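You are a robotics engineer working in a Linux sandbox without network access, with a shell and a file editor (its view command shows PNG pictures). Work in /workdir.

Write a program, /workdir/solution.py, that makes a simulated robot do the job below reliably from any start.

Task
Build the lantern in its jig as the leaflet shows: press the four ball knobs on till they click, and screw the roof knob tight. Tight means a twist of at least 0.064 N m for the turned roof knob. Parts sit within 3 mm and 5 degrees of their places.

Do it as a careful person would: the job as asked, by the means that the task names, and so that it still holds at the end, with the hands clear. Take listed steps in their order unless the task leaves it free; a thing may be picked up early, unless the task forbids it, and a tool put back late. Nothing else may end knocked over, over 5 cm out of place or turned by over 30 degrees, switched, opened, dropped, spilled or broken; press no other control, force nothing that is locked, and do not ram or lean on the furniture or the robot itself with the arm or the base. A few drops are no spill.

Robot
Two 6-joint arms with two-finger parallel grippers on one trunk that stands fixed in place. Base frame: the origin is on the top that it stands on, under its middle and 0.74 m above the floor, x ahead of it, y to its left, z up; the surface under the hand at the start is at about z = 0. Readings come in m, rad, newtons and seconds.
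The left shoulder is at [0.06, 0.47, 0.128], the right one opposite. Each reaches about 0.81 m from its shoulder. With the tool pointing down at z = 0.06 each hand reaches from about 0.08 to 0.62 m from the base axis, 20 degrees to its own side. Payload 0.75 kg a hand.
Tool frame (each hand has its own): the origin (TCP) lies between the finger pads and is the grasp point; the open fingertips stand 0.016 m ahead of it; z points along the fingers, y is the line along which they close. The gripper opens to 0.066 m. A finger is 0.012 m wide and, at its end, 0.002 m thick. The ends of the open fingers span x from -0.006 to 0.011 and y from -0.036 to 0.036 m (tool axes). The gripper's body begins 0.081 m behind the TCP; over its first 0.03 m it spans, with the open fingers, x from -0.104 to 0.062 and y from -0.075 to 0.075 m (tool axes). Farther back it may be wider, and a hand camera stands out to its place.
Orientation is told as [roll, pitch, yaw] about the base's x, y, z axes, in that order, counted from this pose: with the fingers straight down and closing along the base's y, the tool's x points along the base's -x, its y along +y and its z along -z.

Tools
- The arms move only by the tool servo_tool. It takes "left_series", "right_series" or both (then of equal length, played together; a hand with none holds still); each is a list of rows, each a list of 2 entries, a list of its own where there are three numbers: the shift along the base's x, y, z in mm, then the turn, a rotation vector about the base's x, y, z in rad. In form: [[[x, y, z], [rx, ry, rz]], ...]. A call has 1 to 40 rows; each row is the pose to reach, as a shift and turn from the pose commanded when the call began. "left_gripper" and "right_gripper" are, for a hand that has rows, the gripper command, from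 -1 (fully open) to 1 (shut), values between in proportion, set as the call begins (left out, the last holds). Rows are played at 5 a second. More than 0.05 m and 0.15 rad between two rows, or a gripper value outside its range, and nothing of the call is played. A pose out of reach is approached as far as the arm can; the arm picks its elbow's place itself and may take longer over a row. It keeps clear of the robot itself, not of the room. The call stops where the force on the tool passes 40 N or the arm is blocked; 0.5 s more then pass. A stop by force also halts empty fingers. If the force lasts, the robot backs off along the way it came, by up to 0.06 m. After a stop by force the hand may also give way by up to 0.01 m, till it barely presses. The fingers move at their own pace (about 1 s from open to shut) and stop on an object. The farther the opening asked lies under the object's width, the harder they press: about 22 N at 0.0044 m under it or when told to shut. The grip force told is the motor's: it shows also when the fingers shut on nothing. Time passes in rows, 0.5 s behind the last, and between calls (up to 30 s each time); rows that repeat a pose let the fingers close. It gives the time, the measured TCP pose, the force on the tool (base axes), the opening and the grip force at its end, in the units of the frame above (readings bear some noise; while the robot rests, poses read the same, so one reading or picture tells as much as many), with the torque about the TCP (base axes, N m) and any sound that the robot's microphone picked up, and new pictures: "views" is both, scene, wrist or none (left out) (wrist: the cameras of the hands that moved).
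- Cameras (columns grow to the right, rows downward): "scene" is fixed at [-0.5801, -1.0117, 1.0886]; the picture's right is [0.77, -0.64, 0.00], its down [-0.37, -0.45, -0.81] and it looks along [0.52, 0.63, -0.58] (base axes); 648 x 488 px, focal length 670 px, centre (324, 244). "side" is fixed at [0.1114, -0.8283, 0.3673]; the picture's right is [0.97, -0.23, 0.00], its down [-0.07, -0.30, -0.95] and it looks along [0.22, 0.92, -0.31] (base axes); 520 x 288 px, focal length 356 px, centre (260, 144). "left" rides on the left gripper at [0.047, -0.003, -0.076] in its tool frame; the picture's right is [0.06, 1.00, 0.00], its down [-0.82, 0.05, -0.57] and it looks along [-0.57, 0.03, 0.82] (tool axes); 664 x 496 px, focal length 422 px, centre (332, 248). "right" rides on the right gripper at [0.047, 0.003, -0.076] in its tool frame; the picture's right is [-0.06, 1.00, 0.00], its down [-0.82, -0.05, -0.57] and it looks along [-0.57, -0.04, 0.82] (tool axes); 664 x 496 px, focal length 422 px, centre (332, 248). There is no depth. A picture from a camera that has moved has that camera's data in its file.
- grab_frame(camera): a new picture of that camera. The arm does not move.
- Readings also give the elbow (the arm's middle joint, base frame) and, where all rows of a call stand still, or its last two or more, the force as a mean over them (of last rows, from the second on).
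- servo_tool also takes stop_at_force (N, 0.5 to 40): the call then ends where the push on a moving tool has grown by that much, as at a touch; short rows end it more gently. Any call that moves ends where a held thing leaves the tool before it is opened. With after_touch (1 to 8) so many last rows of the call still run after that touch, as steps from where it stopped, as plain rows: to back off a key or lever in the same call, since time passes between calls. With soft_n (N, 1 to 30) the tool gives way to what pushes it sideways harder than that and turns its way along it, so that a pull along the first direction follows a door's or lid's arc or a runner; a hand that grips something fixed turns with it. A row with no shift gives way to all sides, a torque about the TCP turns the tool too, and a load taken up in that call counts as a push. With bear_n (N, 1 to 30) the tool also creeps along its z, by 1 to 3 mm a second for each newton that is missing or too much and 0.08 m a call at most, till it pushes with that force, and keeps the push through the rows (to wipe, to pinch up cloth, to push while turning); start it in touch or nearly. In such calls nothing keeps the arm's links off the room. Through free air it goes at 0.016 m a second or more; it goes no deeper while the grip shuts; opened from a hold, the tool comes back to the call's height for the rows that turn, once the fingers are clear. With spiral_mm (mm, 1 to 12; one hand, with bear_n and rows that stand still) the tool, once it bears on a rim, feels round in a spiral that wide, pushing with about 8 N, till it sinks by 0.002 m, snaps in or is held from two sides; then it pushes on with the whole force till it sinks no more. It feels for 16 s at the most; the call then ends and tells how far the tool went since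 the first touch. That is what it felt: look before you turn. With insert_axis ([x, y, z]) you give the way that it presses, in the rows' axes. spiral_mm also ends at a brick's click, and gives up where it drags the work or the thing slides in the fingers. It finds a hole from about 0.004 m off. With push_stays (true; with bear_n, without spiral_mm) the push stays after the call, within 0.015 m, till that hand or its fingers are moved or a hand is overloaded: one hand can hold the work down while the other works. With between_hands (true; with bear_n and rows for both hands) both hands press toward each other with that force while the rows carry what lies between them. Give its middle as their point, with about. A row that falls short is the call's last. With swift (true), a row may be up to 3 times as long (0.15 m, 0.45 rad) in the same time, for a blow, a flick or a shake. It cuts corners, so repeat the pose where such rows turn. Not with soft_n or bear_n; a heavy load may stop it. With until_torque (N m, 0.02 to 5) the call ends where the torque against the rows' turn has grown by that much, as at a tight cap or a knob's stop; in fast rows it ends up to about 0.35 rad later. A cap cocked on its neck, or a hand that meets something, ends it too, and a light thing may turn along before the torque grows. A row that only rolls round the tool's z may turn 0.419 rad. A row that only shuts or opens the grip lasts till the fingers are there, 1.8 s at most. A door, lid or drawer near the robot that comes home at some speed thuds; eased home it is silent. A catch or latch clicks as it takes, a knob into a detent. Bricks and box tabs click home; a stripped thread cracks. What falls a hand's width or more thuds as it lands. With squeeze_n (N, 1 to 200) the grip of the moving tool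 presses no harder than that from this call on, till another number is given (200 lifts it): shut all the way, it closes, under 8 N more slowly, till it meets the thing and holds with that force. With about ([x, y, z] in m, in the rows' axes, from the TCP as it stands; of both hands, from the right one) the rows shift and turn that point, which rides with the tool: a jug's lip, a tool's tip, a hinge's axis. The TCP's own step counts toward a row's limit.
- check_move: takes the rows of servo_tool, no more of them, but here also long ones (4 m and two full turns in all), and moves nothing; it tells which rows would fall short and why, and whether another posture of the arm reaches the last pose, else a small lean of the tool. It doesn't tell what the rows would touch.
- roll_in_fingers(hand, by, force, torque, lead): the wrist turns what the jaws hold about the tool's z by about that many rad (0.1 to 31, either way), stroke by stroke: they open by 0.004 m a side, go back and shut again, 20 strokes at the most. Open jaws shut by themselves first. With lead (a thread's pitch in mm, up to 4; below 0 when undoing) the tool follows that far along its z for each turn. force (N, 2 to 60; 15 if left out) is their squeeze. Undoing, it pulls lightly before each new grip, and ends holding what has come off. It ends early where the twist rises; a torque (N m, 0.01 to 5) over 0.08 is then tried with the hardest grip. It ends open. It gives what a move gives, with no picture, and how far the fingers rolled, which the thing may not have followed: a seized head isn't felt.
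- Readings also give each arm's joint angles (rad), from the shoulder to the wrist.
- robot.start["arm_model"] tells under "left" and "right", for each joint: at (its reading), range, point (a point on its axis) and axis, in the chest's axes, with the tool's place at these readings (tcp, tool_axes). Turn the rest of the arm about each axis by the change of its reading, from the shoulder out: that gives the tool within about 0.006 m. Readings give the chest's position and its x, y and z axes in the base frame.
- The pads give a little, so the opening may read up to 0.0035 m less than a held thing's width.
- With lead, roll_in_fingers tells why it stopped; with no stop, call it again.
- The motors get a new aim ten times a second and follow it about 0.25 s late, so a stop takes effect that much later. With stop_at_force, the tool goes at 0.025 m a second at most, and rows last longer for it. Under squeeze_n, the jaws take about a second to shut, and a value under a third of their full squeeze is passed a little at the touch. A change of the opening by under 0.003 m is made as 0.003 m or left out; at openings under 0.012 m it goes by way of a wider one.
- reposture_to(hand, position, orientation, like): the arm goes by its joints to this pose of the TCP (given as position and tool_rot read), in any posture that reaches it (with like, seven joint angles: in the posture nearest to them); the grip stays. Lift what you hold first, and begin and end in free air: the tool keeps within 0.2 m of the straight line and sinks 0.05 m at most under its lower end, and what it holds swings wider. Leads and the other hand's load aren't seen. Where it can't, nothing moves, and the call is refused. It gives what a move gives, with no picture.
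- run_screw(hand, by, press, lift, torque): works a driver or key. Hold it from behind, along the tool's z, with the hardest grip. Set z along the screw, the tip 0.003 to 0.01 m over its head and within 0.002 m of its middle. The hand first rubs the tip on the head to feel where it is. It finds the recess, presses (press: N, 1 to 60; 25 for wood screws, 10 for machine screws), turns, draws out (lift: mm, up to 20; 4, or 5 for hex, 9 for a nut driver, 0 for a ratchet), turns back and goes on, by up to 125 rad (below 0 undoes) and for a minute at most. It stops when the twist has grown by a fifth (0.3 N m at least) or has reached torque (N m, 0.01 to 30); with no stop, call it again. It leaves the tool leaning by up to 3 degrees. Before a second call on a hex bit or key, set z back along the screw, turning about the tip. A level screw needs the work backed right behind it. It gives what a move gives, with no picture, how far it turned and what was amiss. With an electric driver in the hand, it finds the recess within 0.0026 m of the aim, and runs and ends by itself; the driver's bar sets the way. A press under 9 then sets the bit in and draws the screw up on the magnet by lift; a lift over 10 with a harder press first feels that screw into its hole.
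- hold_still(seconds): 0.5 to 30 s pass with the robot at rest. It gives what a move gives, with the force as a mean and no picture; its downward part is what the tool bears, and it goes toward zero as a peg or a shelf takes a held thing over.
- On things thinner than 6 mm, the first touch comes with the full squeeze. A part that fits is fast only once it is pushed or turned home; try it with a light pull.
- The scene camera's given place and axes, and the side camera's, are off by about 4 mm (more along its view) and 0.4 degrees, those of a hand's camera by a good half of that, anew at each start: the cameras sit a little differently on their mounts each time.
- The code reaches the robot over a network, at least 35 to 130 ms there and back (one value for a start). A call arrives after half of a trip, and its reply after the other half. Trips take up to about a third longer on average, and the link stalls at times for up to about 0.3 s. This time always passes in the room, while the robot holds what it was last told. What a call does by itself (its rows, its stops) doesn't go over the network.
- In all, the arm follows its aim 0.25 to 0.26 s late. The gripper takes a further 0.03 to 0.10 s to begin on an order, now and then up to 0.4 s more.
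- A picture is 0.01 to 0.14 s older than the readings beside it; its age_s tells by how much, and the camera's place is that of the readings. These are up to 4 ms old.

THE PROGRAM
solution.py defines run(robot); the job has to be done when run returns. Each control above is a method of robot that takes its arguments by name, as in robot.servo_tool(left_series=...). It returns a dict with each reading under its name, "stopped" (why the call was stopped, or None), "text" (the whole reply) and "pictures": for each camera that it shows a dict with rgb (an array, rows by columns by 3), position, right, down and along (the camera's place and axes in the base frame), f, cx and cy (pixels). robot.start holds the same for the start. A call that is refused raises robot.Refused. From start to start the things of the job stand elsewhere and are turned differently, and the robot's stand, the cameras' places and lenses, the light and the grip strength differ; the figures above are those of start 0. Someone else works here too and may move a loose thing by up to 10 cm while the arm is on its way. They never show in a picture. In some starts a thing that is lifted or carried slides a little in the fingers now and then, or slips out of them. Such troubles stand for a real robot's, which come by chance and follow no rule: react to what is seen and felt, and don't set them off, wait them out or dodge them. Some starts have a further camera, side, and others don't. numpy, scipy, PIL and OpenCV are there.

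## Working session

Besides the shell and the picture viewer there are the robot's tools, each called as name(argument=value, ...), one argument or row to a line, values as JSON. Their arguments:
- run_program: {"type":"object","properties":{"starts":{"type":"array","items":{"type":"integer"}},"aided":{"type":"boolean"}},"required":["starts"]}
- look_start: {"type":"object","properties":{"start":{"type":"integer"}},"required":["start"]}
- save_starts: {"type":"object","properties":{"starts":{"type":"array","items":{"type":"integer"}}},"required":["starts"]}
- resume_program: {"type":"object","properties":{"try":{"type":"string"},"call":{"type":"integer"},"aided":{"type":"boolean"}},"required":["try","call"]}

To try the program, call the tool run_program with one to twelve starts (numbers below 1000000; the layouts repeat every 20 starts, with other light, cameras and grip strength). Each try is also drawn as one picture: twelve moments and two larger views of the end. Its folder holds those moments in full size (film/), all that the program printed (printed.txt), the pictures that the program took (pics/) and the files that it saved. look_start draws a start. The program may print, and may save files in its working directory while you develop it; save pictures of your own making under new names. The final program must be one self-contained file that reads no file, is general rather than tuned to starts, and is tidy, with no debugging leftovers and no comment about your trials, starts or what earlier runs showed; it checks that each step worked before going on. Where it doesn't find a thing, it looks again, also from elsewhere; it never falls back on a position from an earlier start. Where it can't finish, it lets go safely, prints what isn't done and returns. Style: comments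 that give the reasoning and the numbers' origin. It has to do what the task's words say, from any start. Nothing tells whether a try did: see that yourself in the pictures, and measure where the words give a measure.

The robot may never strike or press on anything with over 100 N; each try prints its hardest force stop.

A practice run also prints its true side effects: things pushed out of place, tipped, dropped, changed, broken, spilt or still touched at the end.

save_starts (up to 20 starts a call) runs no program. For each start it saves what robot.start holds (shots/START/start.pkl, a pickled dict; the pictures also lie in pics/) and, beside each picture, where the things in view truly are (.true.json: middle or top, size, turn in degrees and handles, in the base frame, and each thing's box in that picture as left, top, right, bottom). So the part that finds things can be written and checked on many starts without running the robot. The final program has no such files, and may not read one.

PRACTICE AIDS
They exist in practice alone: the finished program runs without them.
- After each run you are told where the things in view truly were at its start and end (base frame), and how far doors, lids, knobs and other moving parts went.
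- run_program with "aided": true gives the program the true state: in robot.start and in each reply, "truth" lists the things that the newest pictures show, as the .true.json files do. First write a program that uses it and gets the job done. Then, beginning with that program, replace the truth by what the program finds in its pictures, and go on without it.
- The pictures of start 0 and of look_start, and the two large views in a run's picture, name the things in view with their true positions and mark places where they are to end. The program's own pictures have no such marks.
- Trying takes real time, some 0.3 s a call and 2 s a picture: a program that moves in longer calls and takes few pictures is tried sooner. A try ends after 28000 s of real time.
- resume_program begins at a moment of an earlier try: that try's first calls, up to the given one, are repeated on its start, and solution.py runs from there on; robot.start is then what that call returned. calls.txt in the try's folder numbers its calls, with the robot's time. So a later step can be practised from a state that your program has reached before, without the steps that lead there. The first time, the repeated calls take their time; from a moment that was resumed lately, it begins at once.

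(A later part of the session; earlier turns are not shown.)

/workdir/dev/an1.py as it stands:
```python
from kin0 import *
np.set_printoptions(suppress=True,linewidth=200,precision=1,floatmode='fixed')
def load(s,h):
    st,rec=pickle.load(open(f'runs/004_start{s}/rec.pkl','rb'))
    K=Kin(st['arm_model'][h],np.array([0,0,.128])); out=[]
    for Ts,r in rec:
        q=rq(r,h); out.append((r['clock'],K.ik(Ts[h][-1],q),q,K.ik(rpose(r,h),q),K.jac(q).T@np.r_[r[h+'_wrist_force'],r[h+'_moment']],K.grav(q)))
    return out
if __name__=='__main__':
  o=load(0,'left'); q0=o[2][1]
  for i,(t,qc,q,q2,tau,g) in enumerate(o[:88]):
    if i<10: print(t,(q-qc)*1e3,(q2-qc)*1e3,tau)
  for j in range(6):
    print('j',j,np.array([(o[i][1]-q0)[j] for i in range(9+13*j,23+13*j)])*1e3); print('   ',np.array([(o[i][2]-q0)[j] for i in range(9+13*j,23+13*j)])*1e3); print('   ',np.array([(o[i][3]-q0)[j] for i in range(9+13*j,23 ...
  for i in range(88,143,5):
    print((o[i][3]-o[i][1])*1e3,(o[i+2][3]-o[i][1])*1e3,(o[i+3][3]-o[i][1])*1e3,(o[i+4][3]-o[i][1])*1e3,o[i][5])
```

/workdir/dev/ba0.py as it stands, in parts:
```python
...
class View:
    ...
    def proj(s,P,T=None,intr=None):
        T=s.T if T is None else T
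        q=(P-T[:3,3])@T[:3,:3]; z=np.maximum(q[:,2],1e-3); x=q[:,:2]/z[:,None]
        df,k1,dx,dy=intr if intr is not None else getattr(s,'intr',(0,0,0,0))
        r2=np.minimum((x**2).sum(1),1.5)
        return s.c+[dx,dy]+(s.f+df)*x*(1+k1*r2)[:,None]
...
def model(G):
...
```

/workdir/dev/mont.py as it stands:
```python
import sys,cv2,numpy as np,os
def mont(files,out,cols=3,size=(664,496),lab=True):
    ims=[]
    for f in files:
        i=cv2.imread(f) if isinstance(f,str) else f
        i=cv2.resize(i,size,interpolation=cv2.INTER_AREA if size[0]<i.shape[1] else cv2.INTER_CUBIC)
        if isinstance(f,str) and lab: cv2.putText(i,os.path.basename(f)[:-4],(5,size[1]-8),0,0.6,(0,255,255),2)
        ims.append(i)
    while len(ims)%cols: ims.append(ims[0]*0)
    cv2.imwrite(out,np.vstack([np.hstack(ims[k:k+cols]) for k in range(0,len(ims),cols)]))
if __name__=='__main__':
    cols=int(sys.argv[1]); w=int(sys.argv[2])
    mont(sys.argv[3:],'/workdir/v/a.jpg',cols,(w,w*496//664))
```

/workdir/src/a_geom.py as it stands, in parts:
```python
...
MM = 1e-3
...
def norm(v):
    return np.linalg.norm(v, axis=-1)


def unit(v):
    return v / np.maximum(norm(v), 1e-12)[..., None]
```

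View /workdir/v/a.jpg

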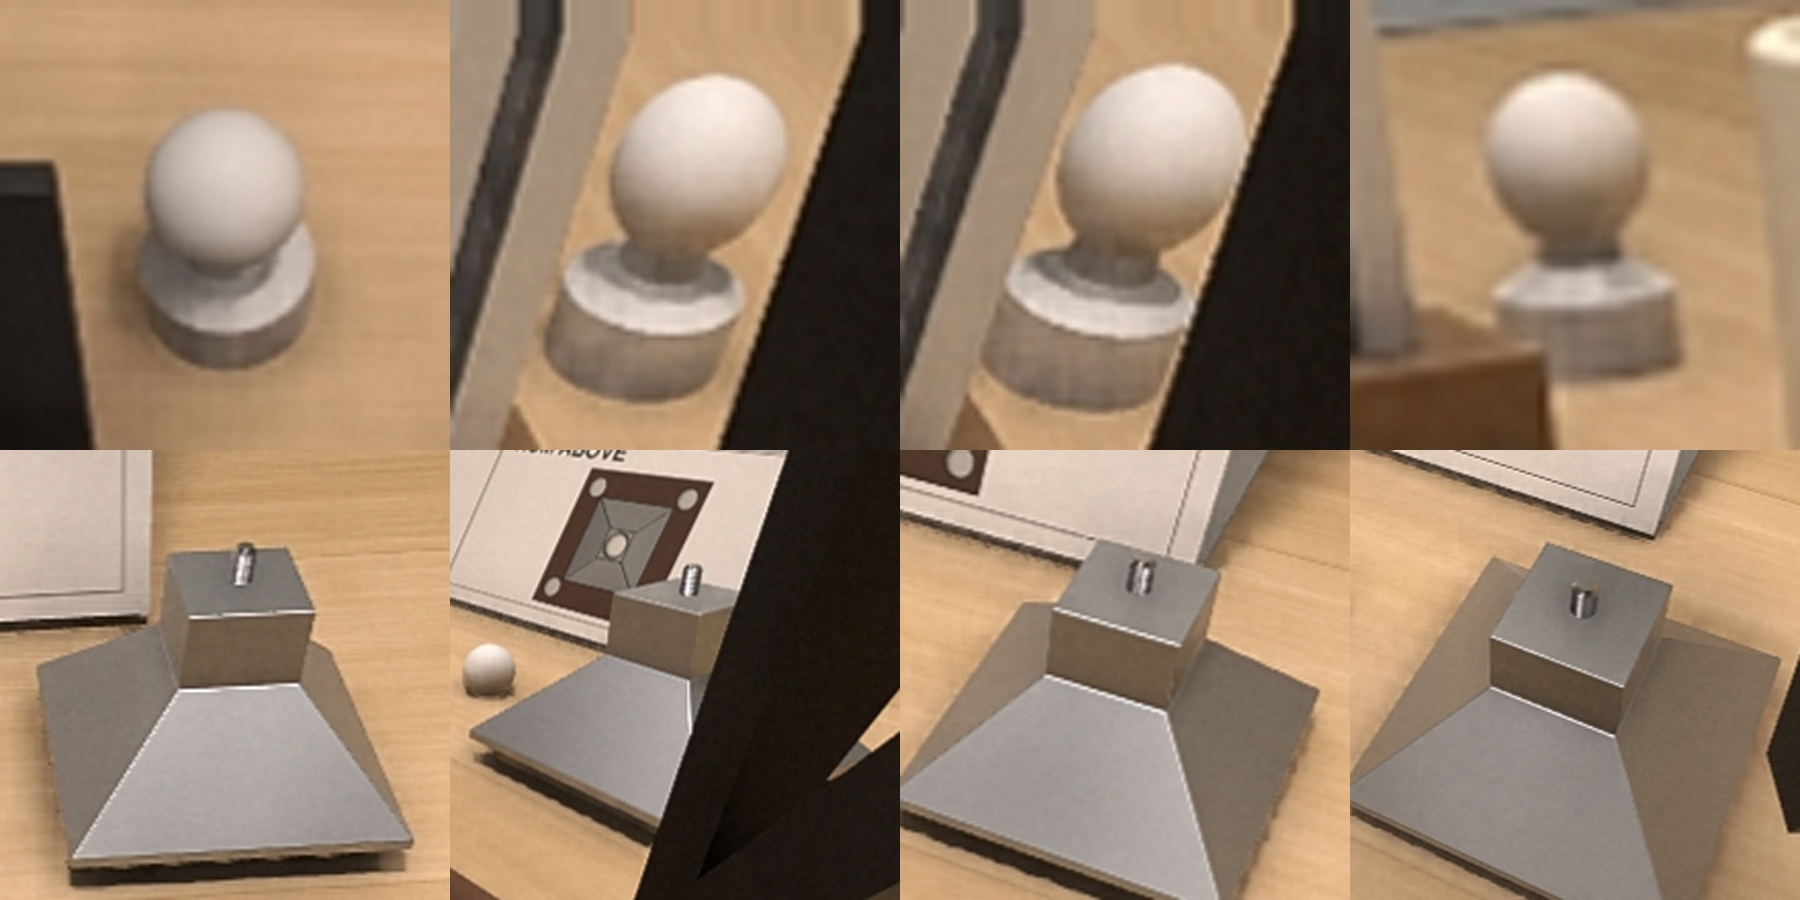

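View /workdir/v/b.jpg

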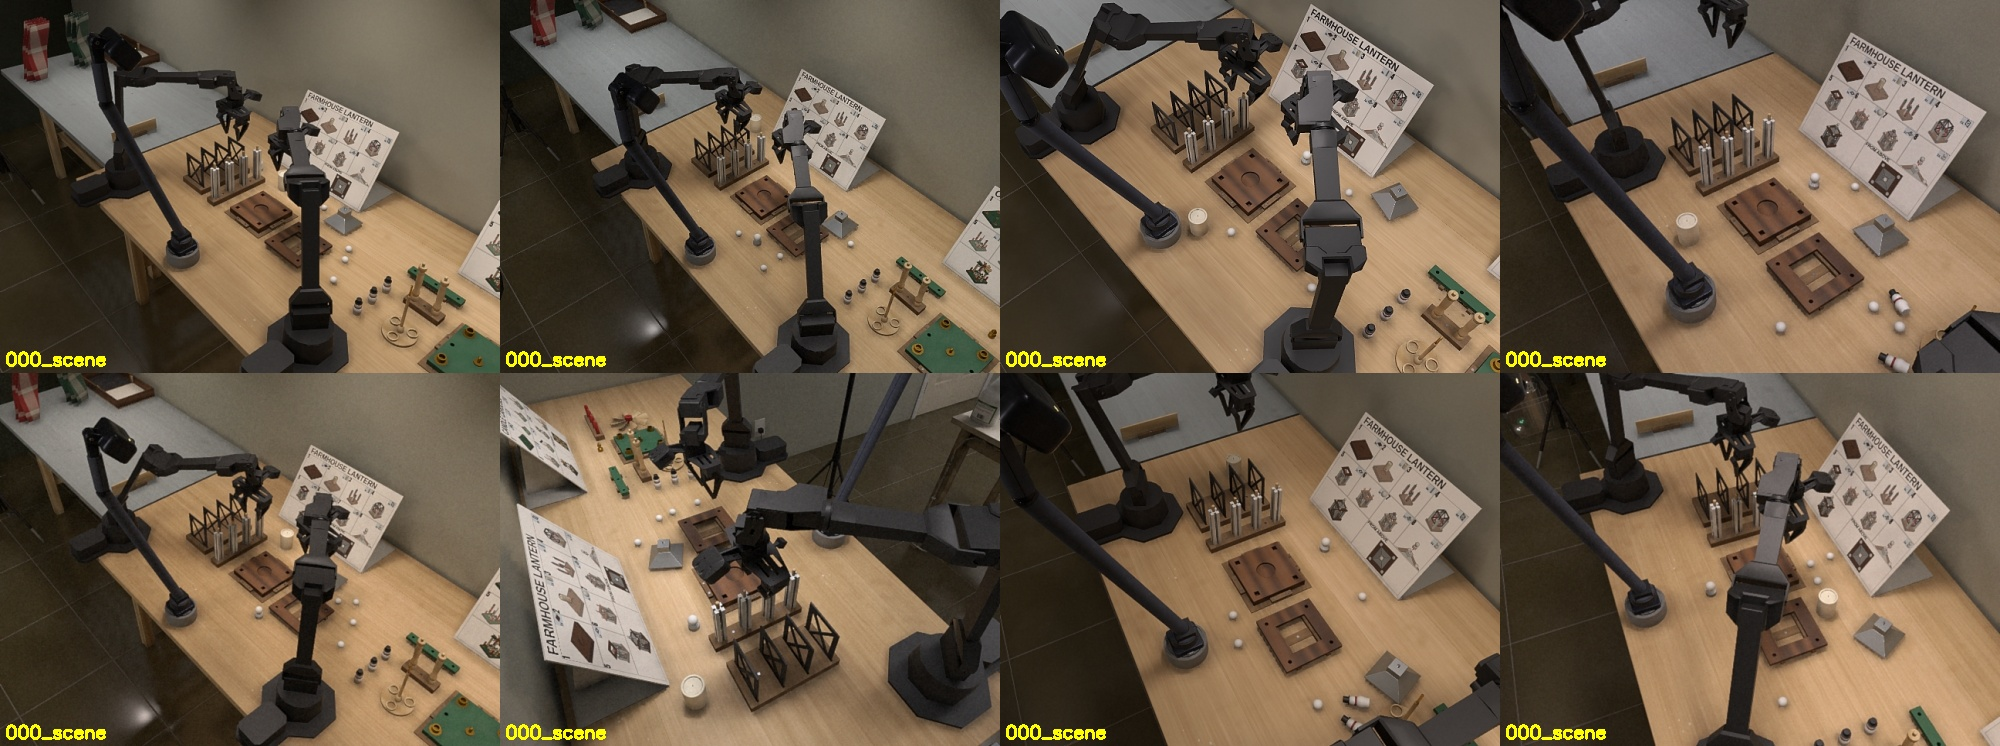

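```bash
cd /workdir; cat > dev/t1.py <<'E'
from ba0 import *
B={0:(320,10),3:(320,60),5:(270,-40),6:(270,110),8:(320,-40),11:(320,10),12:(270,110),17:(320,10)}
order=[0,3,5,6,8,11,12,17]
V={s:View(pickle.load(open(f'shots/{s}/start.pkl','rb'))['pictures']['scene'],'scene') for s in order}
def tri(pts,rel):
    A=np.zeros((3,3));b=np.zeros(3);R=[]
    for x,y in pts:
        s=order[x//500+4*(y//373)]; v=V[s]; H,W=v.rgb.shape[:2]
        u=np.array([x%500*W/500,y%373*H/373]); d=unit(v.T[:3,:3]@np.r_[(u-v.c)/v.f,1]); o=v.T[:3,3]/MM-rel*np.r_[B[s],0]
        M=np.eye(3)-np.outer(d,d); A+=M;b+=M@o;R.append((M,o))
    p=np.linalg.solve(A,b); return p.round(),[round(norm(M@(p-o))) for M,o in R]
print('TL',tri([(307,91),(802,69),(1312,4),(1851,31),(307,445),(548,660),(1367,412),(1857,413)],1))
print('TR',tri([(399,133),(889,108),(1433,66),(1989,94),(404,494),(518,503),(1482,490),(1974,491)],1))
print('BR',tri([(361,212),(850,191),(1373,179),(1912,221),(365,570),(623,541),(1402,597),(1891,595)],1))
print('BL',tri([(1798,130),(667,685),(1311,506),(1268,100)],1))
print('foot',tri([(183,256),(700,253),(1160,235),(1690,302),(181,613),(1186,648),(1646,604)],0))
print('joint',tri([(108,108),(629,141),(105,497)],0))
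print('low',tri([(180,235),(697,234),(1158,212),(1686,275),(178,594),(1183,627),(1640,582)],0))
print('head',tri([(122,53),(643,96),(117,443),(1040,55)],0))
E
python3 dev/t1.py; sed -n 1,60p dev/an2.py
```

```text
TL (array([394., 209., 272.]), [8, 31, 7, 7, 13, 8, 33, 29])
TR (array([ 412., -193.,  293.]), [35, 39, 21, 7, 37, 19, 17, 23])
BR (array([ 231., -232.,   55.]), [14, 28, 14, 6, 16, 9, 24, 17])
BL (array([255., 197.,  -2.]), [19, 7, 30, 16])
foot (array([-4., -3., 15.]), [2, 7, 14, 7, 6, 7, 14])
joint (array([-149.,   11.,  550.]), [2, 8, 10])
low (array([ 2., 10., 91.]), [4, 5, 4, 8, 7, 8, 12])
head (array([-111.,  -24.,  688.]), [3, 5, 5, 7])
from an1 import *
O={(s,h):load(s,h) for s in (0,1,5,8) for h in('left','right')}
for j in range(6):
    o=O[0,'left'];q0=o[2][1]
    print('j',j,np.array([(o[i][1]-q0)[j] for i in range(9+13*j,23+13*j)])*1e3)
    for k,o in O.items():
        q0=o[2][1]; print('   ',np.round(np.array([(o[i][2]-o[9+13*j][2])[j] for i in range(9+13*j,23+13*j)])*1e3).astype(int),k)
```

```bash
cd /workdir; cat > dev/t1.py <<'E'
from ba0 import *
B={s:(320,10) for s in range(20)}; B.update({3:(320,60),15:(320,60),5:(270,-40),6:(270,110),12:(270,110)}); B.update({s:(320,-40) for s in (4,8,9,13,19)})
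ims=[]
for s in (0,3,6,11,12,17):
    v=View(pickle.load(open(f'shots/{s}/start.pkl','rb'))['pictures']['scene'],'scene')
    im=v.rgb[...,::-1].copy(); print(s,im.shape,v.f)
    P=(np.array([(394,200,280),(394,-200,280),(245,-200,0),(245,200,0)])+np.r_[B[s],0])*MM
    cv2.polylines(im,[np.int32(v.proj(P))],True,(0,255,0))
    P=(np.array([(75,75,26),(75,-75,26),(-75,-75,26),(-75,75,26)])+np.r_[B[s],0])*MM
    cv2.polylines(im,[np.int32(v.proj(P))],True,(0,255,0))
    cv2.polylines(im,[np.int32(v.proj(np.array([(0,0,0),(0,0,70),(-150,0,560),(-120,0,690)])*MM))],False,(0,255,0))
    ims.append(im)
mont(ims,'v/a.jpg',3,(648,488))
E
python3 dev/t1.py
```

```text
0 (488, 648, 3) 670.4
3 (488, 648, 3) 670.4
6 (488, 648, 3) 631.1
11 (488, 648, 3) 476.9
12 (488, 648, 3) 594.4
17 (488, 648, 3) 653.4
```

View /workdir/v/a.jpg

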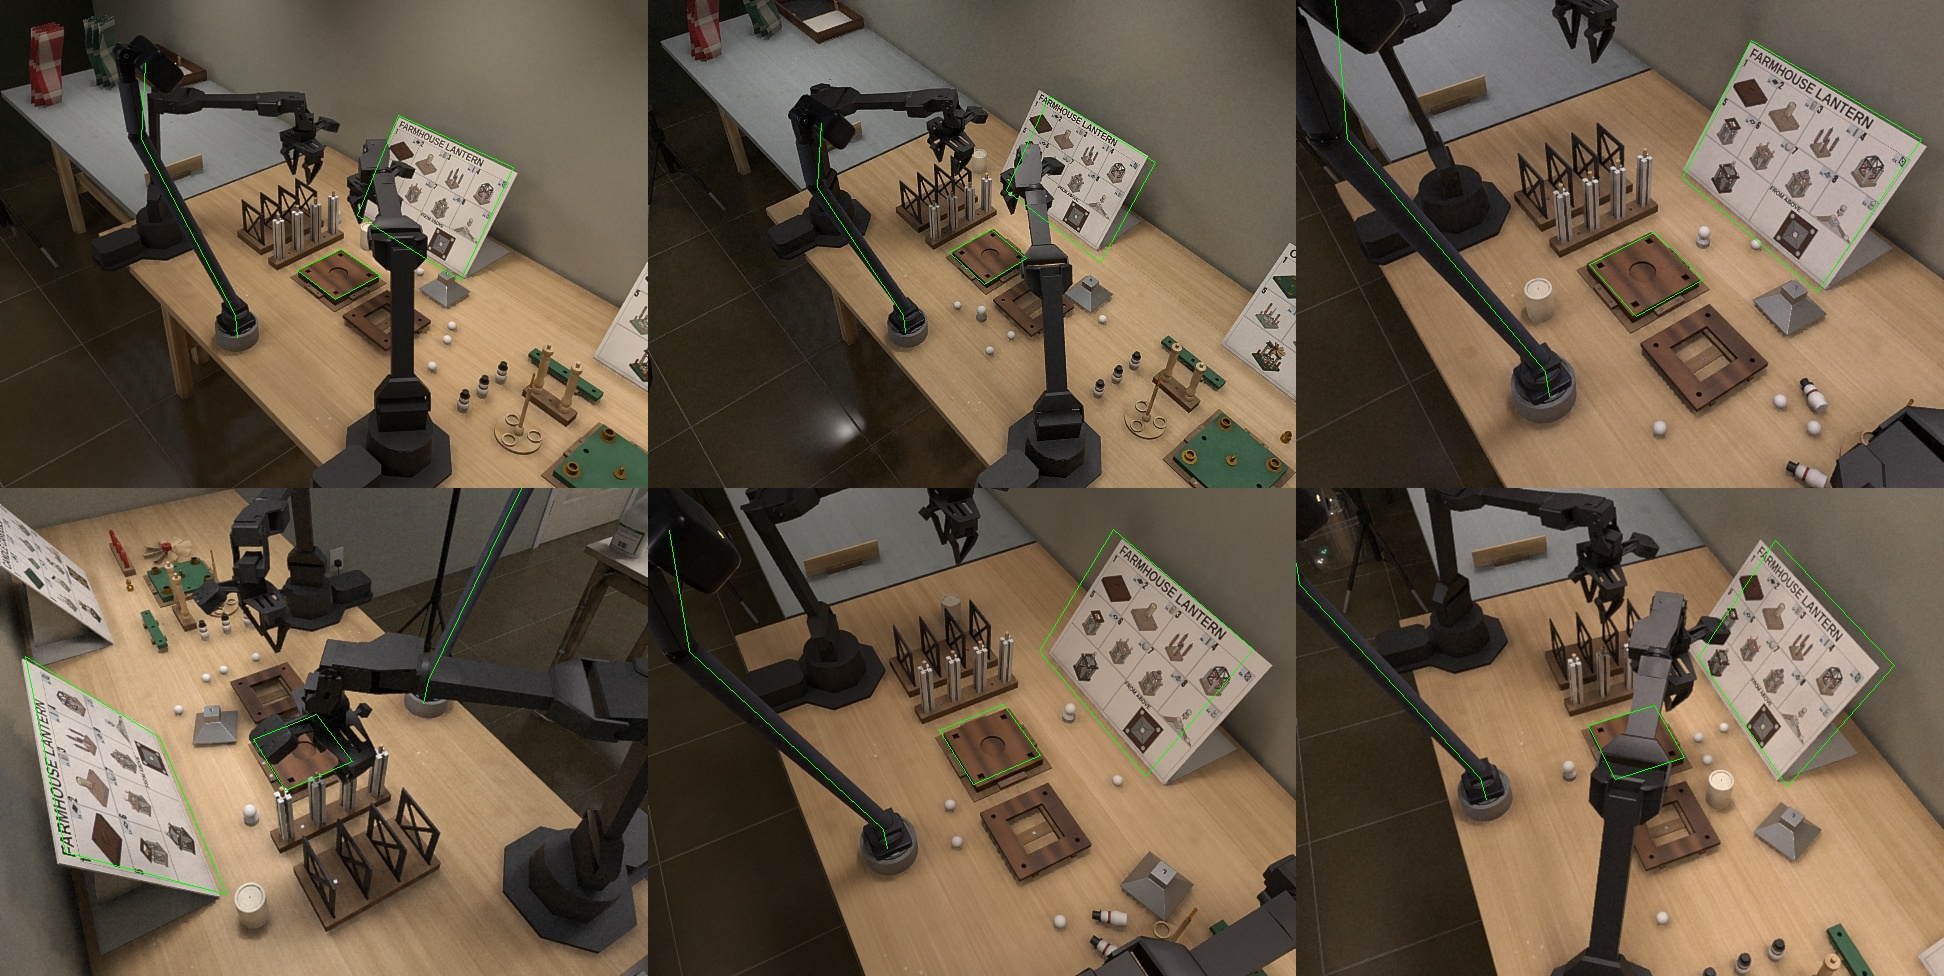

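```bash
cd /workdir; cat > src/a_geom.py <<'E'
import itertools

import cv2
import numpy as np
from scipy import ndimage
from scipy.spatial import ConvexHull
from scipy.spatial.transform import Rotation

MM = 1e-3
DEG = np.pi / 180
EX, EY, EZ = np.eye(3)
CORNERS = np.array([(1, 1), (-1, 1), (-1, -1), (1, -1)])


# ---------------------------------------------------------------- poses

def turn(vector):
    return cv2.Rodrigues(np.asarray(vector, float))[0]


def turn_vector(matrix):
    return Rotation.from_matrix(matrix).as_rotvec()


def spin(axis, angles):
    """Turns about the x, y or z axis (0, 1, 2), for one angle or an array of them."""
    i, j = (axis + 1) % 3, (axis + 2) % 3
    out = np.zeros(np.shape(angles) + (4, 4))
    out[..., axis, axis] = out[..., 3, 3] = 1
    out[..., i, i] = out[..., j, j] = np.cos(angles)
    out[..., j, i] = np.sin(angles)
    out[..., i, j] = -out[..., j, i]
    return out


def pose(position=(0, 0, 0), rotation=None):
    out = np.eye(4)
    out[:3, 3] = position
    if rotation is not None:
        out[:3, :3] = rotation
    return out


def offset(x=0, y=0, z=0):
    """A pure shift, given in mm."""
    return pose(np.array([x, y, z]) * MM)


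def inverse(T):
    return np.linalg.inv(T)


def apply(T, points):
    return np.asarray(points) @ T[:3, :3].T + T[:3, 3]


def shifted(T, shift):
    return pose(shift) @ T


def nudged(T, step):
    """T shifted by step[:3] and turned about its own origin by step[3:] (outer axes)."""
    return pose(T[:3, 3] + step[:3], turn(step[3:]) @ T[:3, :3])


def difference(A, B):
    """The step for which nudged(B, step) is A."""
    return np.r_[A[:3, 3] - B[:3, 3], turn_vector(A[:3, :3] @ B[:3, :3].T)]


def yaw_of(T):
    return np.arctan2(T[1, 0] - T[0, 1], T[0, 0] + T[1, 1])


def tilt_of(T):
    return np.arccos(np.clip(T[2, 2], -1, 1))


def wrap(angle, period=2 * np.pi):
    return (angle + period / 2) % period - period / 2


def norm(v):
    return np.sqrt(dot(v, v))


def dot(a, b):
    return np.einsum("...i,...i", a, b)


def unit(v):
    return v / np.maximum(norm(v), 1e-12)[..., None]


def spread(shift, angle):
    """Six standard deviations from one or three in mm and one or three in degrees."""
    return np.r_[np.ones(3) * shift * MM, np.ones(3) * angle * DEG]
E
cat > src/d_chain.py <<'E'


# ---------------------------------------------------------------- arm kinematics

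DOWN = np.diag([-1.0, 1, -1])                       # tool axes at roll = pitch = yaw = 0
FLANGE = pose(rotation=np.c_[-EZ, EY, EX])          # tool axes in those of the last link


class Chain:
    """Waist, shoulder, elbow and a roll-pitch-roll wrist; each link runs along its own x."""

    def __init__(self, model, chest):
        joints = [0, 1, 3, 4, 5, 6]                 # the third of the seven readings never moves
        points = np.array(model["point"])[joints] + chest
        tool = pose(np.add(model["tcp"], chest), np.transpose(model["tool_axes"]))
        self.shoulder = points[1]
        self.lengths = norm(np.diff([points[1], points[2], points[4], tool[:3, 3]], axis=0))
        q = self.joints(tool)
        signs = np.sign(dot(self.axes(q)[1], np.array(model["axis"])[joints]))
        ends = np.array(model["range"])[joints].T - np.array(model["at"])[joints]
        self.low, self.high = np.sort(q + signs * ends, axis=0)
        # Keep off the stops, and off the singular postures: straight elbow, straight wrist.
        self.low = np.maximum(self.low + 8 * DEG, [-9, -9, 20 * DEG, -9, 16 * DEG, -9])
        self.high = self.high - 8 * DEG

    def links(self, q):
        """Frames at the shoulder, elbow, wrist and tool, for one posture or an array of them."""
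        q = np.moveaxis(q, -1, 0)
        upper, fore, hand = (pose(EX * length) for length in self.lengths)
        shoulder = pose(self.shoulder) @ spin(2, q[0]) @ spin(1, q[1])
        elbow = shoulder @ upper @ spin(1, q[2])
        wrist = elbow @ fore @ spin(0, q[3]) @ spin(1, q[4])
        return shoulder, elbow, wrist, wrist @ hand @ spin(0, q[5]) @ FLANGE

    def tool(self, q):
        return self.links(q)[3]

    def joints(self, T):
        """The elbow-up posture for one tool pose or an array of them."""
        upper, fore, hand = self.lengths
        w = T[..., :3, 3] - hand * T[..., :3, 2] - self.shoulder
        waist = np.arctan2(w[..., 1], w[..., 0])
        elbow = np.arccos(np.clip((dot(w, w) - upper**2 - fore**2) / (2 * upper * fore), -1, 1))
        shoulder = (-np.arctan2(w[..., 2], norm(w[..., :2]))
                    - np.arctan2(fore * np.sin(elbow), upper + fore * np.cos(elbow)))
        R = spin(1, -shoulder - elbow) @ spin(2, -waist) @ T @ FLANGE.T
        return np.stack([waist, shoulder, elbow, np.arctan2(R[..., 1, 0], -R[..., 2, 0]),
                         np.arccos(np.clip(R[..., 0, 0], -1, 1)),
                         np.arctan2(R[..., 0, 1], R[..., 0, 2])], -1)

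    def allows(self, q):
        return ((q > self.low) & (q < self.high)).all(-1)

    def axes(self, q):
        """A point on each joint's axis, and its direction."""
        shoulder, elbow, wrist, _ = (T[:3].T for T in self.links(q))
        return (np.array([shoulder[3], shoulder[3], elbow[3], wrist[3], wrist[3], wrist[3]]),
                np.array([EZ, shoulder[1], elbow[1], elbow[0], wrist[1], wrist[0]]))

    def jacobian(self, q, point):
        """Shift of a point that rides on the hand, and the hand's turn, for each joint."""
        points, axes = self.axes(q)
        return np.c_[np.cross(axes, point - points), axes].T

    def weight(self, q):
        """Torque of the arm's own weight on each joint, with masses usual for an arm of this size."""
        shoulder, elbow, wrist, tool = self.links(q)
        masses = [(2, 0.80, apply(shoulder, 0.21 * EX)), (3, 0.73, apply(elbow, 0.18 * EX)),
                  (5, 0.37, apply(wrist, 0.06 * EX)), (6, 0.60, apply(tool, [-0.024, 0, -0.09]))]
        return sum(-9.81 * mass * self.jacobian(q, at)[2] * (np.arange(6) < carriers)
                   for carriers, mass, at in masses)
E
cat > dev/lib.py <<'E'
import glob,pickle,sys,time,os
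sys.path[:0]=['/workdir/dev']
for _f in sorted(glob.glob('/workdir/src/[a-z]_*.py')): exec(compile(open(_f).read(),_f,'exec'))
from mont import mont
np.set_printoptions(suppress=True,linewidth=200,precision=2)
def rpose(r,h): return pose(r[h+'_position'],Rotation.from_euler('xyz',r[h+'_tool_rot']).as_matrix()@DOWN)
BB={s:(320,10) for s in range(20)}; BB.update({3:(320,60),15:(320,60),5:(270,-40),6:(270,110),12:(270,110)}); BB.update({s:(320,-40) for s in (4,8,9,13,19)})
E
cat dev/an1.py | head -30; python3 - <<'E'
import pickle
for f in ('004_start0','005_start0','006_start0','007_start0'):
    d=pickle.load(open(f'/workdir/runs/{f}/rec.pkl','rb')); print(f,len(d),len(d[1]),[type(x) for x in d[1][0]])
E
```

```text
from kin0 import *
np.set_printoptions(suppress=True,linewidth=200,precision=1,floatmode='fixed')
def load(s,h):
    st,rec=pickle.load(open(f'runs/004_start{s}/rec.pkl','rb'))
    K=Kin(st['arm_model'][h],np.array([0,0,.128])); out=[]
    for Ts,r in rec:
        q=rq(r,h); out.append((r['clock'],K.ik(Ts[h][-1],q),q,K.ik(rpose(r,h),q),K.jac(q).T@np.r_[r[h+'_wrist_force'],r[h+'_moment']],K.grav(q)))
    return out
if __name__=='__main__':
  o=load(0,'left'); q0=o[2][1]
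  for i,(t,qc,q,q2,tau,g) in enumerate(o[:88]):
    if i<10: print(t,(q-qc)*1e3,(q2-qc)*1e3,tau)
  for j in range(6):
    print('j',j,np.array([(o[i][1]-q0)[j] for i in range(9+13*j,23+13*j)])*1e3); print('   ',np.array([(o[i][2]-q0)[j] for i in range(9+13*j,23+13*j)])*1e3); print('   ',np.array([(o[i][3]-q0)[j] for i in range(9+13*j,23+13*j)])*1e3)
  for i in range(88,143,5):
    print((o[i][3]-o[i][1])*1e3,(o[i+2][3]-o[i][1])*1e3,(o[i+3][3]-o[i][1])*1e3,(o[i+4][3]-o[i][1])*1e3,o[i][5])
004_start0 2 143 [<class 'dict'>, <class 'dict'>]
005_start0 2 106 [<class 'dict'>, <class 'dict'>]
006_start0 2 54 [<class 'dict'>, <class 'dict'>]
007_start0 2 21 [<class 'dict'>, <class 'dict'>]
```

```bash
cd /workdir; cat > dev/t1.py <<'E'
from lib import *
np.set_printoptions(precision=1,floatmode='fixed')
for f in ('004_start0','004_start1','004_start5','004_start8','005_start0'):
  st,rec=pickle.load(open(f'/workdir/runs/{f}/rec.pkl','rb'))
  for h in('left','right'):
    K=Chain(st['arm_model'][h],np.array(st['chest position'])); T=rpose(st,h); q=K.joints(T)
    if f=='004_start0': print(K.lengths*1e3,K.low/DEG,K.high/DEG,q/DEG,difference(K.tool(q),T)*1e3,K.weight(q))
    A=[];Y=[];Jn=[]
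    for Ts,r in rec:
        qc=K.joints(Ts[h][-1]); q2=K.joints(rpose(r,h)); Ji=np.linalg.inv(K.jacobian(q2,K.tool(q2)[:3,3])); g=K.weight(q2)
        Rr=K.tool(q2)[:3,:3]@T[:3,:3].T; Ji=np.c_[Ji[:,:3],Ji[:,3:]@Rr]
        for j in range(6):
            if abs(q2-q)[j]>0.008:
                e=np.eye(6)[j]; A.append(np.r_[Ji[j],e*g[j],e*np.sign(q2-q)[j]]); Y.append((qc-q2)[j]*1e3); Jn.append(j)
        q=q2
    A=np.array(A);Y=np.array(Y);Jn=np.array(Jn)
    x=np.linalg.solve(A.T@A+np.eye(18)*.02,A.T@Y); r=Y-A@x
    print(f,h,x[:6],'sag',x[6:12],'band',x[12:],'rms',np.array([r[Jn==j].std() for j in range(6)]),np.array(st[h+'_tool_rot'])*1e3)
E
python3 dev/t1.py
```

```text
[305.9 300.1 199.7] [-167.0 -174.8   20.0 -167.0   16.0 -167.1] [167.0 -16.8 158.8 167.0 117.9 166.9] [-40.8 -71.0  71.0   0.0  90.8 -40.7] [ 0.0 -0.0  0.0 -0.0 -0.0  0.0] [ 0.0  6.4  4.2 -0.1  0.1  0.0]
004_start0 left [-1.0  0.6 -7.8 11.5 15.6 -0.7] sag [  0.0  -2.4  -2.7 -17.2   6.7   0.5] band [1.1 6.1 2.5 1.0 2.9 3.4] rms [2.6 5.4 4.4 2.4 3.5 4.5] [10.0 11.0 -3.0]
[305.9 300.0 199.7] [-167.0 -174.8   20.0 -167.0   16.0 -167.0] [167.0 -16.8 158.8 167.0 117.9 167.0] [ 53.7 -53.6  45.6  -0.0  98.8  53.4] [ 0.0 -0.0  0.0 -0.0 -0.0 -0.0] [ 0.0  8.2  4.2  0.1  0.1 -0.0]
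004_start0 right [  0.3   0.2 -10.3 -19.8  13.4   0.8] sag [ 0.0 -2.7 -2.5 -8.8 11.1 -0.3] band [2.8 5.5 2.4 3.3 4.5 2.4] rms [3.2 6.0 5.8 1.5 4.2 4.3] [-10.0   7.0   5.0]
004_start1 left [-0.3 -0.3 -5.9 12.4 13.4 -1.2] sag [  0.0  -2.1  -2.1 -11.8  -3.6   0.2] band [1.6 6.3 4.8 1.9 3.6 3.4] rms [2.1 5.4 4.5 2.0 3.5 4.1] [ 9.0 11.0 -4.0]
004_start1 right [  1.0   0.3  -8.4 -17.9  10.9  -1.4] sag [ 0.0 -2.3 -1.9 -3.9 -8.7 -1.9] band [1.8 4.8 3.7 3.1 0.9 2.6] rms [1.7 5.1 3.7 2.6 3.1 2.5] [-14.0   7.0   4.0]
004_start5 left [-0.0  0.4 -9.8 19.0 14.8 -0.1] sag [  0.0  -2.0  -2.3 -12.7  -4.6  -0.3] band [1.8 6.8 6.2 1.2 0.6 3.1] rms [2.2 5.6 4.7 1.6 3.2 2.6] [14.0 10.0 -7.0]
004_start5 right [  0.9   0.3  -6.5 -15.0  11.2  -0.8] sag [ 0.0 -2.4 -2.5 -1.2  7.2  0.3] band [1.7 5.5 3.2 3.9 1.6 1.3] rms [1.7 4.9 4.7 2.2 4.0 4.2] [-9.0  9.0  3.0]
004_start8 left [-0.4  0.1 -9.6 17.5 13.8  0.9] sag [  0.0  -2.2  -2.2 -18.0   1.3  -1.1] band [ 2.8  5.5  4.0  0.2 -0.3  3.7] rms [1.8 3.9 3.7 1.5 2.1 3.1] [12.0 10.0 -7.0]
004_start8 right [ -0.2  -0.7  -6.3 -13.0  12.5   1.2] sag [  0.0  -2.6  -1.5  -8.3 -12.3  -1.7] band [2.4 5.5 3.9 2.4 2.7 3.3] rms [1.6 5.8 4.8 2.2 2.4 4.3] [-10.0  10.0   5.0]
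005_start0 left [ 0.6  0.8 -1.1 -2.2  2.5  2.3] sag [ 0.0 -0.2  1.7  0.4 -0.5 -0.0] band [-2.5 -0.0 -0.4 -3.7 -4.0  2.3] rms [0.0 0.0 0.0 0.0 0.4 0.0] [10.0 11.0 -3.0]
005_start0 right [ 0.5 -1.1  0.3  0.1  0.1  0.4] sag [ 0.0 -1.4 -0.1  0.0  0.0  0.0] band [ 0.0  0.2 -0.0  0.0 -0.1 -1.7] rms [nan 0.0 0.0 nan 0.0 0.0] [-10.0   7.0   5.0]
numpy/_core/_methods.py:222: RuntimeWarning: Degrees of freedom <= 0 for slice
  ret = _var(a, axis=axis, dtype=dtype, out=out, ddof=ddof,
numpy/_core/_methods.py:180: RuntimeWarning: invalid value encountered in divide
  arrmean = um.true_divide(arrmean, div, out=arrmean,
numpy/_core/_methods.py:214: RuntimeWarning: invalid value encountered in scalar divide
  ret = ret.dtype.type(ret / rcount)
```

```bash
cd /workdir; cat > dev/t1.py <<'E'
from lib import *
np.set_printoptions(precision=1,floatmode='fixed')
for f,a,b in (('005_start0',0,45),('007_start0',0,21)):
  st,rec=pickle.load(open(f'/workdir/runs/{f}/rec.pkl','rb'))
  for h in('left',):
    K=Chain(st['arm_model'][h],np.array(st['chest position'])); q0=K.joints(rec[1][0][h][-1])
    for Ts,r in rec[a:b]:
        qc=K.joints(Ts[h][-1]); q2=K.joints(rpose(r,h)); J=K.jacobian(q2,rpose(r,h)[:3,3])
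        if f[2]=='7': q0=qc
        print(r['clock'],len(Ts[h]),(qc-q0)*1e3,(q2-q0)*1e3,np.round(J.T@np.r_[r[h+'_wrist_force'],r[h+'_moment']]/[43,265,227,78,37,10.4]*1e3))
print(r['text'])
E
python3 dev/t1.py
```

```text
1.8 6 [0.0 0.0 0.0 0.0 0.0 0.0] [ -6.6   3.3 -13.8   5.2   9.2   0.9] [-4.0  4.0 14.0 -2.0 47.0 -0.0]
5.4 1 [0.0 0.0 0.0 0.0 0.0 0.0] [ -6.8   2.6 -13.6   5.7   6.9   0.7] [ 3.0  1.0  9.0  0.0 37.0 -1.0]
6.4 2 [-1.0  0.0 -0.0  0.0  0.0  0.0] [ -7.4   3.8 -15.2   6.9   8.9   0.3] [ 1.0 -2.0 -5.0 -1.0 -9.0  1.0]
7.4 2 [-2.0  0.0 -0.0  0.0  0.0  0.0] [ -7.3   3.5 -14.4   6.9   8.5   0.4] [ 3.0 -1.0  1.0  0.0  7.0  2.0]
8.3 2 [-3.0  0.0 -0.0  0.0  0.0  0.0] [ -7.3   3.4 -14.0   6.9   8.1   0.4] [-1.0 -3.0 -5.0 -1.0 -4.0  4.0]
9.3 2 [-4.0  0.0 -0.0  0.0  0.0  0.0] [ -7.3   3.4 -13.6   6.9   7.8   0.4] [ 1.0 -2.0 -5.0  0.0 -9.0  6.0]
10.3 2 [-5.0  0.0 -0.0  0.0  0.0  0.0] [ -7.3   3.3 -12.9   6.9   7.1   0.4] [  4.0  -3.0  -6.0   0.0 -11.0   0.0]
11.3 2 [-6.0  0.0 -0.0  0.0  0.0  0.0] [ -7.1   3.5 -12.8   6.9   6.8   0.6] [  7.0  -3.0  -6.0   1.0 -16.0   6.0]
12.3 2 [-7.0  0.0 -0.0  0.0  0.0  0.0] [ -6.9   3.1 -10.9   6.9   5.3   0.7] [ 0.0 -3.0 -5.0 -0.0 -9.0  5.0]
13.3 2 [-8.0  0.0 -0.0  0.0  0.0  0.0] [ -6.9   3.0 -10.5   6.9   5.0  -1.3] [ 2.0 -2.0 -4.0  0.0 -7.0  3.0]
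14.4 2 [-9.0  0.0 -0.0  0.0  0.0  0.0] [-6.7  3.5 -8.1  5.8  4.1 -3.1] [  3.0  -4.0  -8.0  -0.0 -20.0   1.0]
15.4 2 [-10.0   0.0  -0.0   0.0   0.0   0.0] [-8.4  3.4 -7.9  5.2  3.2  1.0] [ 1.0  1.0  2.0  1.0  8.0 -2.0]
16.4 2 [-11.0   0.0  -0.0   0.0   0.0   0.0] [-8.4  3.4 -8.3  5.2  3.6  1.0] [ 3.0  1.0  3.0  2.0 11.0  1.0]
17.4 2 [-12.0   0.0  -0.0   0.0   0.0   0.0] [-8.7  4.0 -8.7  4.4  4.1  0.7] [ -3.0  -1.0  -5.0   0.0 -19.0  -1.0]
18.4 2 [-13.0   0.0  -0.0   0.0   0.0   0.0] [-10.2   2.6  -5.6   5.0   3.0   1.2] [ -2.0  -2.0 -10.0   1.0 -35.0   0.0]
19.4 2 [-14.0   0.0  -0.0   0.0   0.0   0.0] [-10.4   2.4  -4.9   5.0   2.6   1.0] [  1.0  -2.0  -8.0   1.0 -27.0  -3.0]
20.4 2 [-15.0   0.0  -0.0   0.0   0.0   0.0] [-10.6   2.1  -4.3   5.0   2.2   0.8] [  7.0  -2.0  -8.0   3.0 -29.0  -1.0]
21.3 2 [-16.0   0.0  -0.0   0.0   0.0   0.0] [-13.3   3.3  -5.9   5.6   3.4  -0.8] [ 2.0 -0.0 -0.0  1.0  3.0  1.0]
22.3 2 [-17.0   0.0  -0.0   0.0   0.0   0.0] [-13.3   3.3  -5.9   5.6   3.4  -0.8] [ 1.0 -1.0  0.0  1.0  7.0 -1.0]
23.3 2 [-18.0   0.0  -0.0   0.0   0.0   0.0] [-13.1   3.5  -6.2   3.4   3.9   3.2] [ 1.0 -0.0  2.0  1.0 10.0 -3.0]
24.3 2 [-19.0   0.0  -0.0   0.0   0.0   0.0] [-16.3   3.8  -6.2   3.4   3.6   2.0] [ -2.0  -2.0  -7.0   0.0 -21.0  -3.0]
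25.3 2 [-20.0   0.0  -0.0   0.0   0.0   0.0] [-16.7   4.7  -7.4   4.0   4.8   2.7] [-2.0 -0.0  2.0  1.0 12.0 -1.0]
26.3 2 [-21.0   0.0  -0.0   0.0   0.0   0.0] [-16.9   4.5  -7.1   4.0   4.7   2.5] [-2.0  1.0  2.0  1.0  4.0  1.0]
27.3 2 [-22.0   0.0  -0.0   0.0   0.0   0.0] [-16.4   3.6  -6.3   2.8   3.1   2.8] [10.0  2.0  3.0  4.0  7.0  2.0]
28.2 2 [-23.0   0.0  -0.0   0.0   0.0   0.0] [-16.4   3.6  -6.3   2.8   3.1   2.8] [ 2.0 -1.0  3.0  1.0 13.0 -1.0]
29.2 2 [-24.0   0.0  -0.0   0.0   0.0   0.0] [-20.9   2.9  -4.6   5.6   2.6   2.6] [ 2.0 -0.0 -1.0 -1.0 -8.0  2.0]
30.2 2 [-25.0   0.0  -0.0   0.0   0.0   0.0] [-21.1   2.6  -4.3   5.6   2.5   2.4] [-2.0  0.0 -1.0 -2.0 -7.0  6.0]
31.2 2 [-26.0   0.0  -0.0   0.0   0.0   0.0] [-22.1   2.9  -4.2   6.2   3.1   2.4] [  9.0  -2.0  -8.0   1.0 -25.0   1.0]
32.2 2 [-25.0   0.0  -0.0   0.0   0.0   0.0] [-22.1   2.8  -3.9   6.2   2.7   2.4] [ -5.0  -2.0  -7.0  -2.0 -21.0  -2.0]
33.2 2 [-24.0   0.0  -0.0   0.0   0.0   0.0] [-22.1   2.8  -3.9   6.2   2.7   2.4] [-3.0  2.0  4.0 -2.0  5.0  1.0]
34.2 2 [-23.0   0.0  -0.0   0.0   0.0   0.0] [-22.1   2.8  -3.9   6.2   2.7   2.4] [12.0 -1.0 -0.0  2.0 -0.0 -2.0]
35.2 2 [-22.0   0.0  -0.0   0.0   0.0   0.0] [-22.7   2.8  -4.5   6.2   3.4   1.8] [-4.0 -1.0 -1.0 -0.0 -4.0 -1.0]
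36.2 2 [-21.0   0.0  -0.0   0.0   0.0   0.0] [-21.5   2.7  -4.4   6.2   3.3   3.1] [-5.0  1.0  4.0  0.0 14.0 -0.0]
37.2 2 [-20.0   0.0  -0.0   0.0   0.0   0.0] [-21.0   2.3  -3.9   5.6   2.4   3.5] [-2.0  1.0  2.0  0.0  8.0 -4.0]
38.2 2 [-19.0   0.0  -0.0   0.0   0.0   0.0] [-21.1   2.6  -4.3   5.6   2.5   3.4] [-2.0 -1.0  0.0  0.0  7.0 -1.0]
39.2 2 [-18.0   0.0  -0.0   0.0   0.0   0.0] [-20.1   2.3  -3.1   5.6   1.7   4.4] [ 2.0  2.0  5.0  2.0 13.0 -1.0]
40.2 2 [-17.0   0.0  -0.0   0.0   0.0   0.0] [-17.8   3.8  -5.2   3.2   4.0   3.4] [ -5.0   0.0  -2.0   0.0 -10.0   4.0]
41.1 2 [-16.0   0.0  -0.0   0.0   0.0   0.0] [-17.9   3.3  -4.5   3.2   3.9   3.4] [ -2.0   0.0  -3.0   1.0 -13.0   1.0]
42.1 2 [-15.0   0.0  -0.0   0.0   0.0   0.0] [-16.2   4.2  -6.1   3.2   4.5   3.1] [-6.0  1.0  4.0 -0.0 17.0 -0.0]
43.1 2 [-14.0   0.0  -0.0   0.0   0.0   0.0] [-14.9   3.4  -4.9   3.4   2.8   3.4] [-6.0  0.0 -0.0 -1.0  1.0 -1.0]
44.1 2 [-13.0   0.0  -0.0   0.0   0.0   0.0] [-13.3   3.2  -4.4   3.4   2.4   3.0] [-2.0  1.0  4.0  0.0 13.0 -3.0]
45.1 2 [-12.0   0.0  -0.0   0.0   0.0   0.0] [-12.6   3.5  -4.8   3.4   2.5   3.7] [ -5.0  -3.0  -9.0  -0.0 -23.0  -2.0]
46.1 2 [-11.0   0.0  -0.0   0.0   0.0   0.0] [-12.6   3.5  -4.1   3.4   1.8   3.7] [ -3.0  -2.0  -7.0   0.0 -22.0   0.0]
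47.1 2 [-10.0   0.0  -0.0   0.0   0.0   0.0] [-11.2   3.7  -4.7   3.4   2.2   5.1] [-4.0 -2.0 -4.0 -0.0 -8.0  3.0]
48.1 2 [-9.0  0.0 -0.0  0.0  0.0  0.0] [-11.4   4.8  -6.2   6.8   3.9  -1.8] [-1.0 -0.0  0.0 -1.0 -1.0 -0.0]
2.8 11 [0.0 0.0 0.0 0.0 0.0 0.0] [-11.1   4.9 -11.7   5.8   2.8  -8.1] [  1.0  -0.0  -9.0  -1.0 -34.0  -1.0]
4.6 6 [0.0 0.0 0.0 0.0 0.0 0.0] [-11.4   3.9 -10.4   5.8   2.5  -8.4] [ -0.0   1.0  -7.0  -0.0 -36.0   3.0]
6.6 6 [0.0 0.0 0.0 0.0 0.0 0.0] [-10.9   0.4  -8.9   4.6   2.9  -7.9] [ -3.0   0.0  -5.0  -0.0 -23.0  -1.0]
8.6 6 [0.0 0.0 0.0 0.0 0.0 0.0] [-10.5  -0.6  -7.9   4.6   2.9  -7.5] [  6.0  -0.0  -2.0   2.0 -12.0   1.0]
10.6 6 [0.0 0.0 0.0 0.0 0.0 0.0] [-10.9   0.4  -8.6   5.8   4.2  -7.9] [ 5.0 -1.0  1.0  1.0  0.0  1.0]
12.6 6 [0.0 0.0 0.0 0.0 0.0 0.0] [-12.2  -0.6  -8.2   7.4   3.7  -9.2] [ 1.0 -0.0  1.0  0.0 -2.0  4.0]
14.6 6 [0.0 0.0 0.0 0.0 0.0 0.0] [-6.0 -0.5 -7.0  2.9  3.0 -2.9] [-7.0  0.0 -0.0 -3.0 -2.0  0.0]
17.2 6 [0.0 0.0 0.0 0.0 0.0 0.0] [-10.5  -0.6  -6.9   5.8   3.5  -8.5] [  4.0   0.0  -1.0   1.0 -13.0  -3.0]
21.0 16 [0.0 0.0 0.0 0.0 0.0 0.0] [  0.9  -9.8  19.0   7.0 -11.4   1.3] [-4.0  4.0 13.0 -1.0 49.0 -1.0]
22.8 6 [0.0 0.0 0.0 0.0 0.0 0.0] [  0.9  -8.9  17.1   7.0 -10.3   1.3] [ 6.0  2.0 13.0  2.0 52.0  2.0]
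25.4 6 [0.0 0.0 0.0 0.0 0.0 0.0] [  0.8  -9.4  18.5   5.9 -12.9   1.2] [ 7.0 -1.0  2.0  3.0 15.0 -2.0]
27.8 9 [0.0 0.0 0.0 0.0 0.0 0.0] [-0.4 -4.6  5.1 -4.6  1.6 -2.1] [-6.0  3.0 11.0 -0.0 43.0 -1.0]
29.5 6 [0.0 0.0 0.0 0.0 0.0 0.0] [ 0.0 -3.9  3.7 -5.5  2.1 -1.8] [ 7.0  2.0  9.0  3.0 38.0 -4.0]
31.9 9 [0.0 0.0 0.0 0.0 0.0 0.0] [  6.1   1.7  -3.4 -14.3  11.0  -0.7] [ 8.0  2.0  8.0  3.0 34.0 -0.0]
34.5 6 [0.0 0.0 0.0 0.0 0.0 0.0] [  6.0   1.2  -2.0 -15.3   8.5   7.1] [-6.0 -1.0 -1.0 -1.0  1.0 -0.0]
37.1 6 [0.0 0.0 0.0 0.0 0.0 0.0] [  7.0   6.9 -10.0 -17.0  19.1   7.8] [-3.0  2.0 12.0 -1.0 47.0  2.0]
39.5 9 [0.0 0.0 0.0 0.0 0.0 0.0] [  6.7  20.3 -32.0 -18.0  38.7   3.0] [-10.0   4.0  14.0  -1.0  53.0   0.0]
41.3 6 [0.0 0.0 0.0 0.0 0.0 0.0] [  6.6  21.2 -34.1 -18.0  39.8   2.9] [-8.0  1.0 10.0 -0.0 43.0 -1.0]
43.7 9 [0.0 0.0 0.0 0.0 0.0 0.0] [  2.8  24.8 -38.4  -5.9  50.6  -4.0] [-2.0  3.0 13.0 -2.0 50.0 -1.0]
46.3 6 [0.0 0.0 0.0 0.0 0.0 0.0] [  2.7  24.9 -38.8  -6.8  49.4   1.8] [-5.0  0.0  8.0 -0.0 42.0 -0.0]
48.9 6 [0.0 0.0 0.0 0.0 0.0 0.0] [  2.3  26.1 -39.6  -4.1  49.6   0.6] [ 4.0 -1.0  1.0  2.0 14.0 -2.0]
clock: 48.9
left_position: [0.2999, 0.1005, 0.2204]
left_tool_rot: [-0.028, -0.023, -3.14]
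left_wrist_force: [-0.6, 1.5, 0.9]
left_mean force: [-2.13, 3.58, -0.85]
left_moment: [0.22, 0.01, 0.02]
left_grip_width: 0.0
left_grip_force: 17.1
left_joint angles: [0.993, 0.312, 0.0, 1.176, 0.003, 1.689, -2.149]
left_elbow: [0.1408, 0.3449, 0.3949]
right_position: [0.2996, -0.1017, 0.3022]
right_tool_rot: [0.032, -0.96, 1.559]
right_wrist_force: [-0.5, -0.7, -0.9]
right_mean force: [-1.33, -0.83, -0.05]
right_moment: [-0.01, -0.06, -0.04]
right_grip_width: 0.066
right_grip_force: 0.0
right_joint angles: [0.698, -0.134, 0.0, 1.759, 0.866, 1.0, -1.169]
right_elbow: [0.075, -0.458, 0.4331]
left joints allow a turn about the tool's z of: [0.873, -5.061]
right joints allow a turn about the tool's z of: [4.189, -1.745]
chest position: [0.0, 0.0001, 0.1281]
chest axes: [[1.0, 0.0, 0.0], [0.0, 1.0, 0.0], [0.0, 0.0, 1.0]]
```

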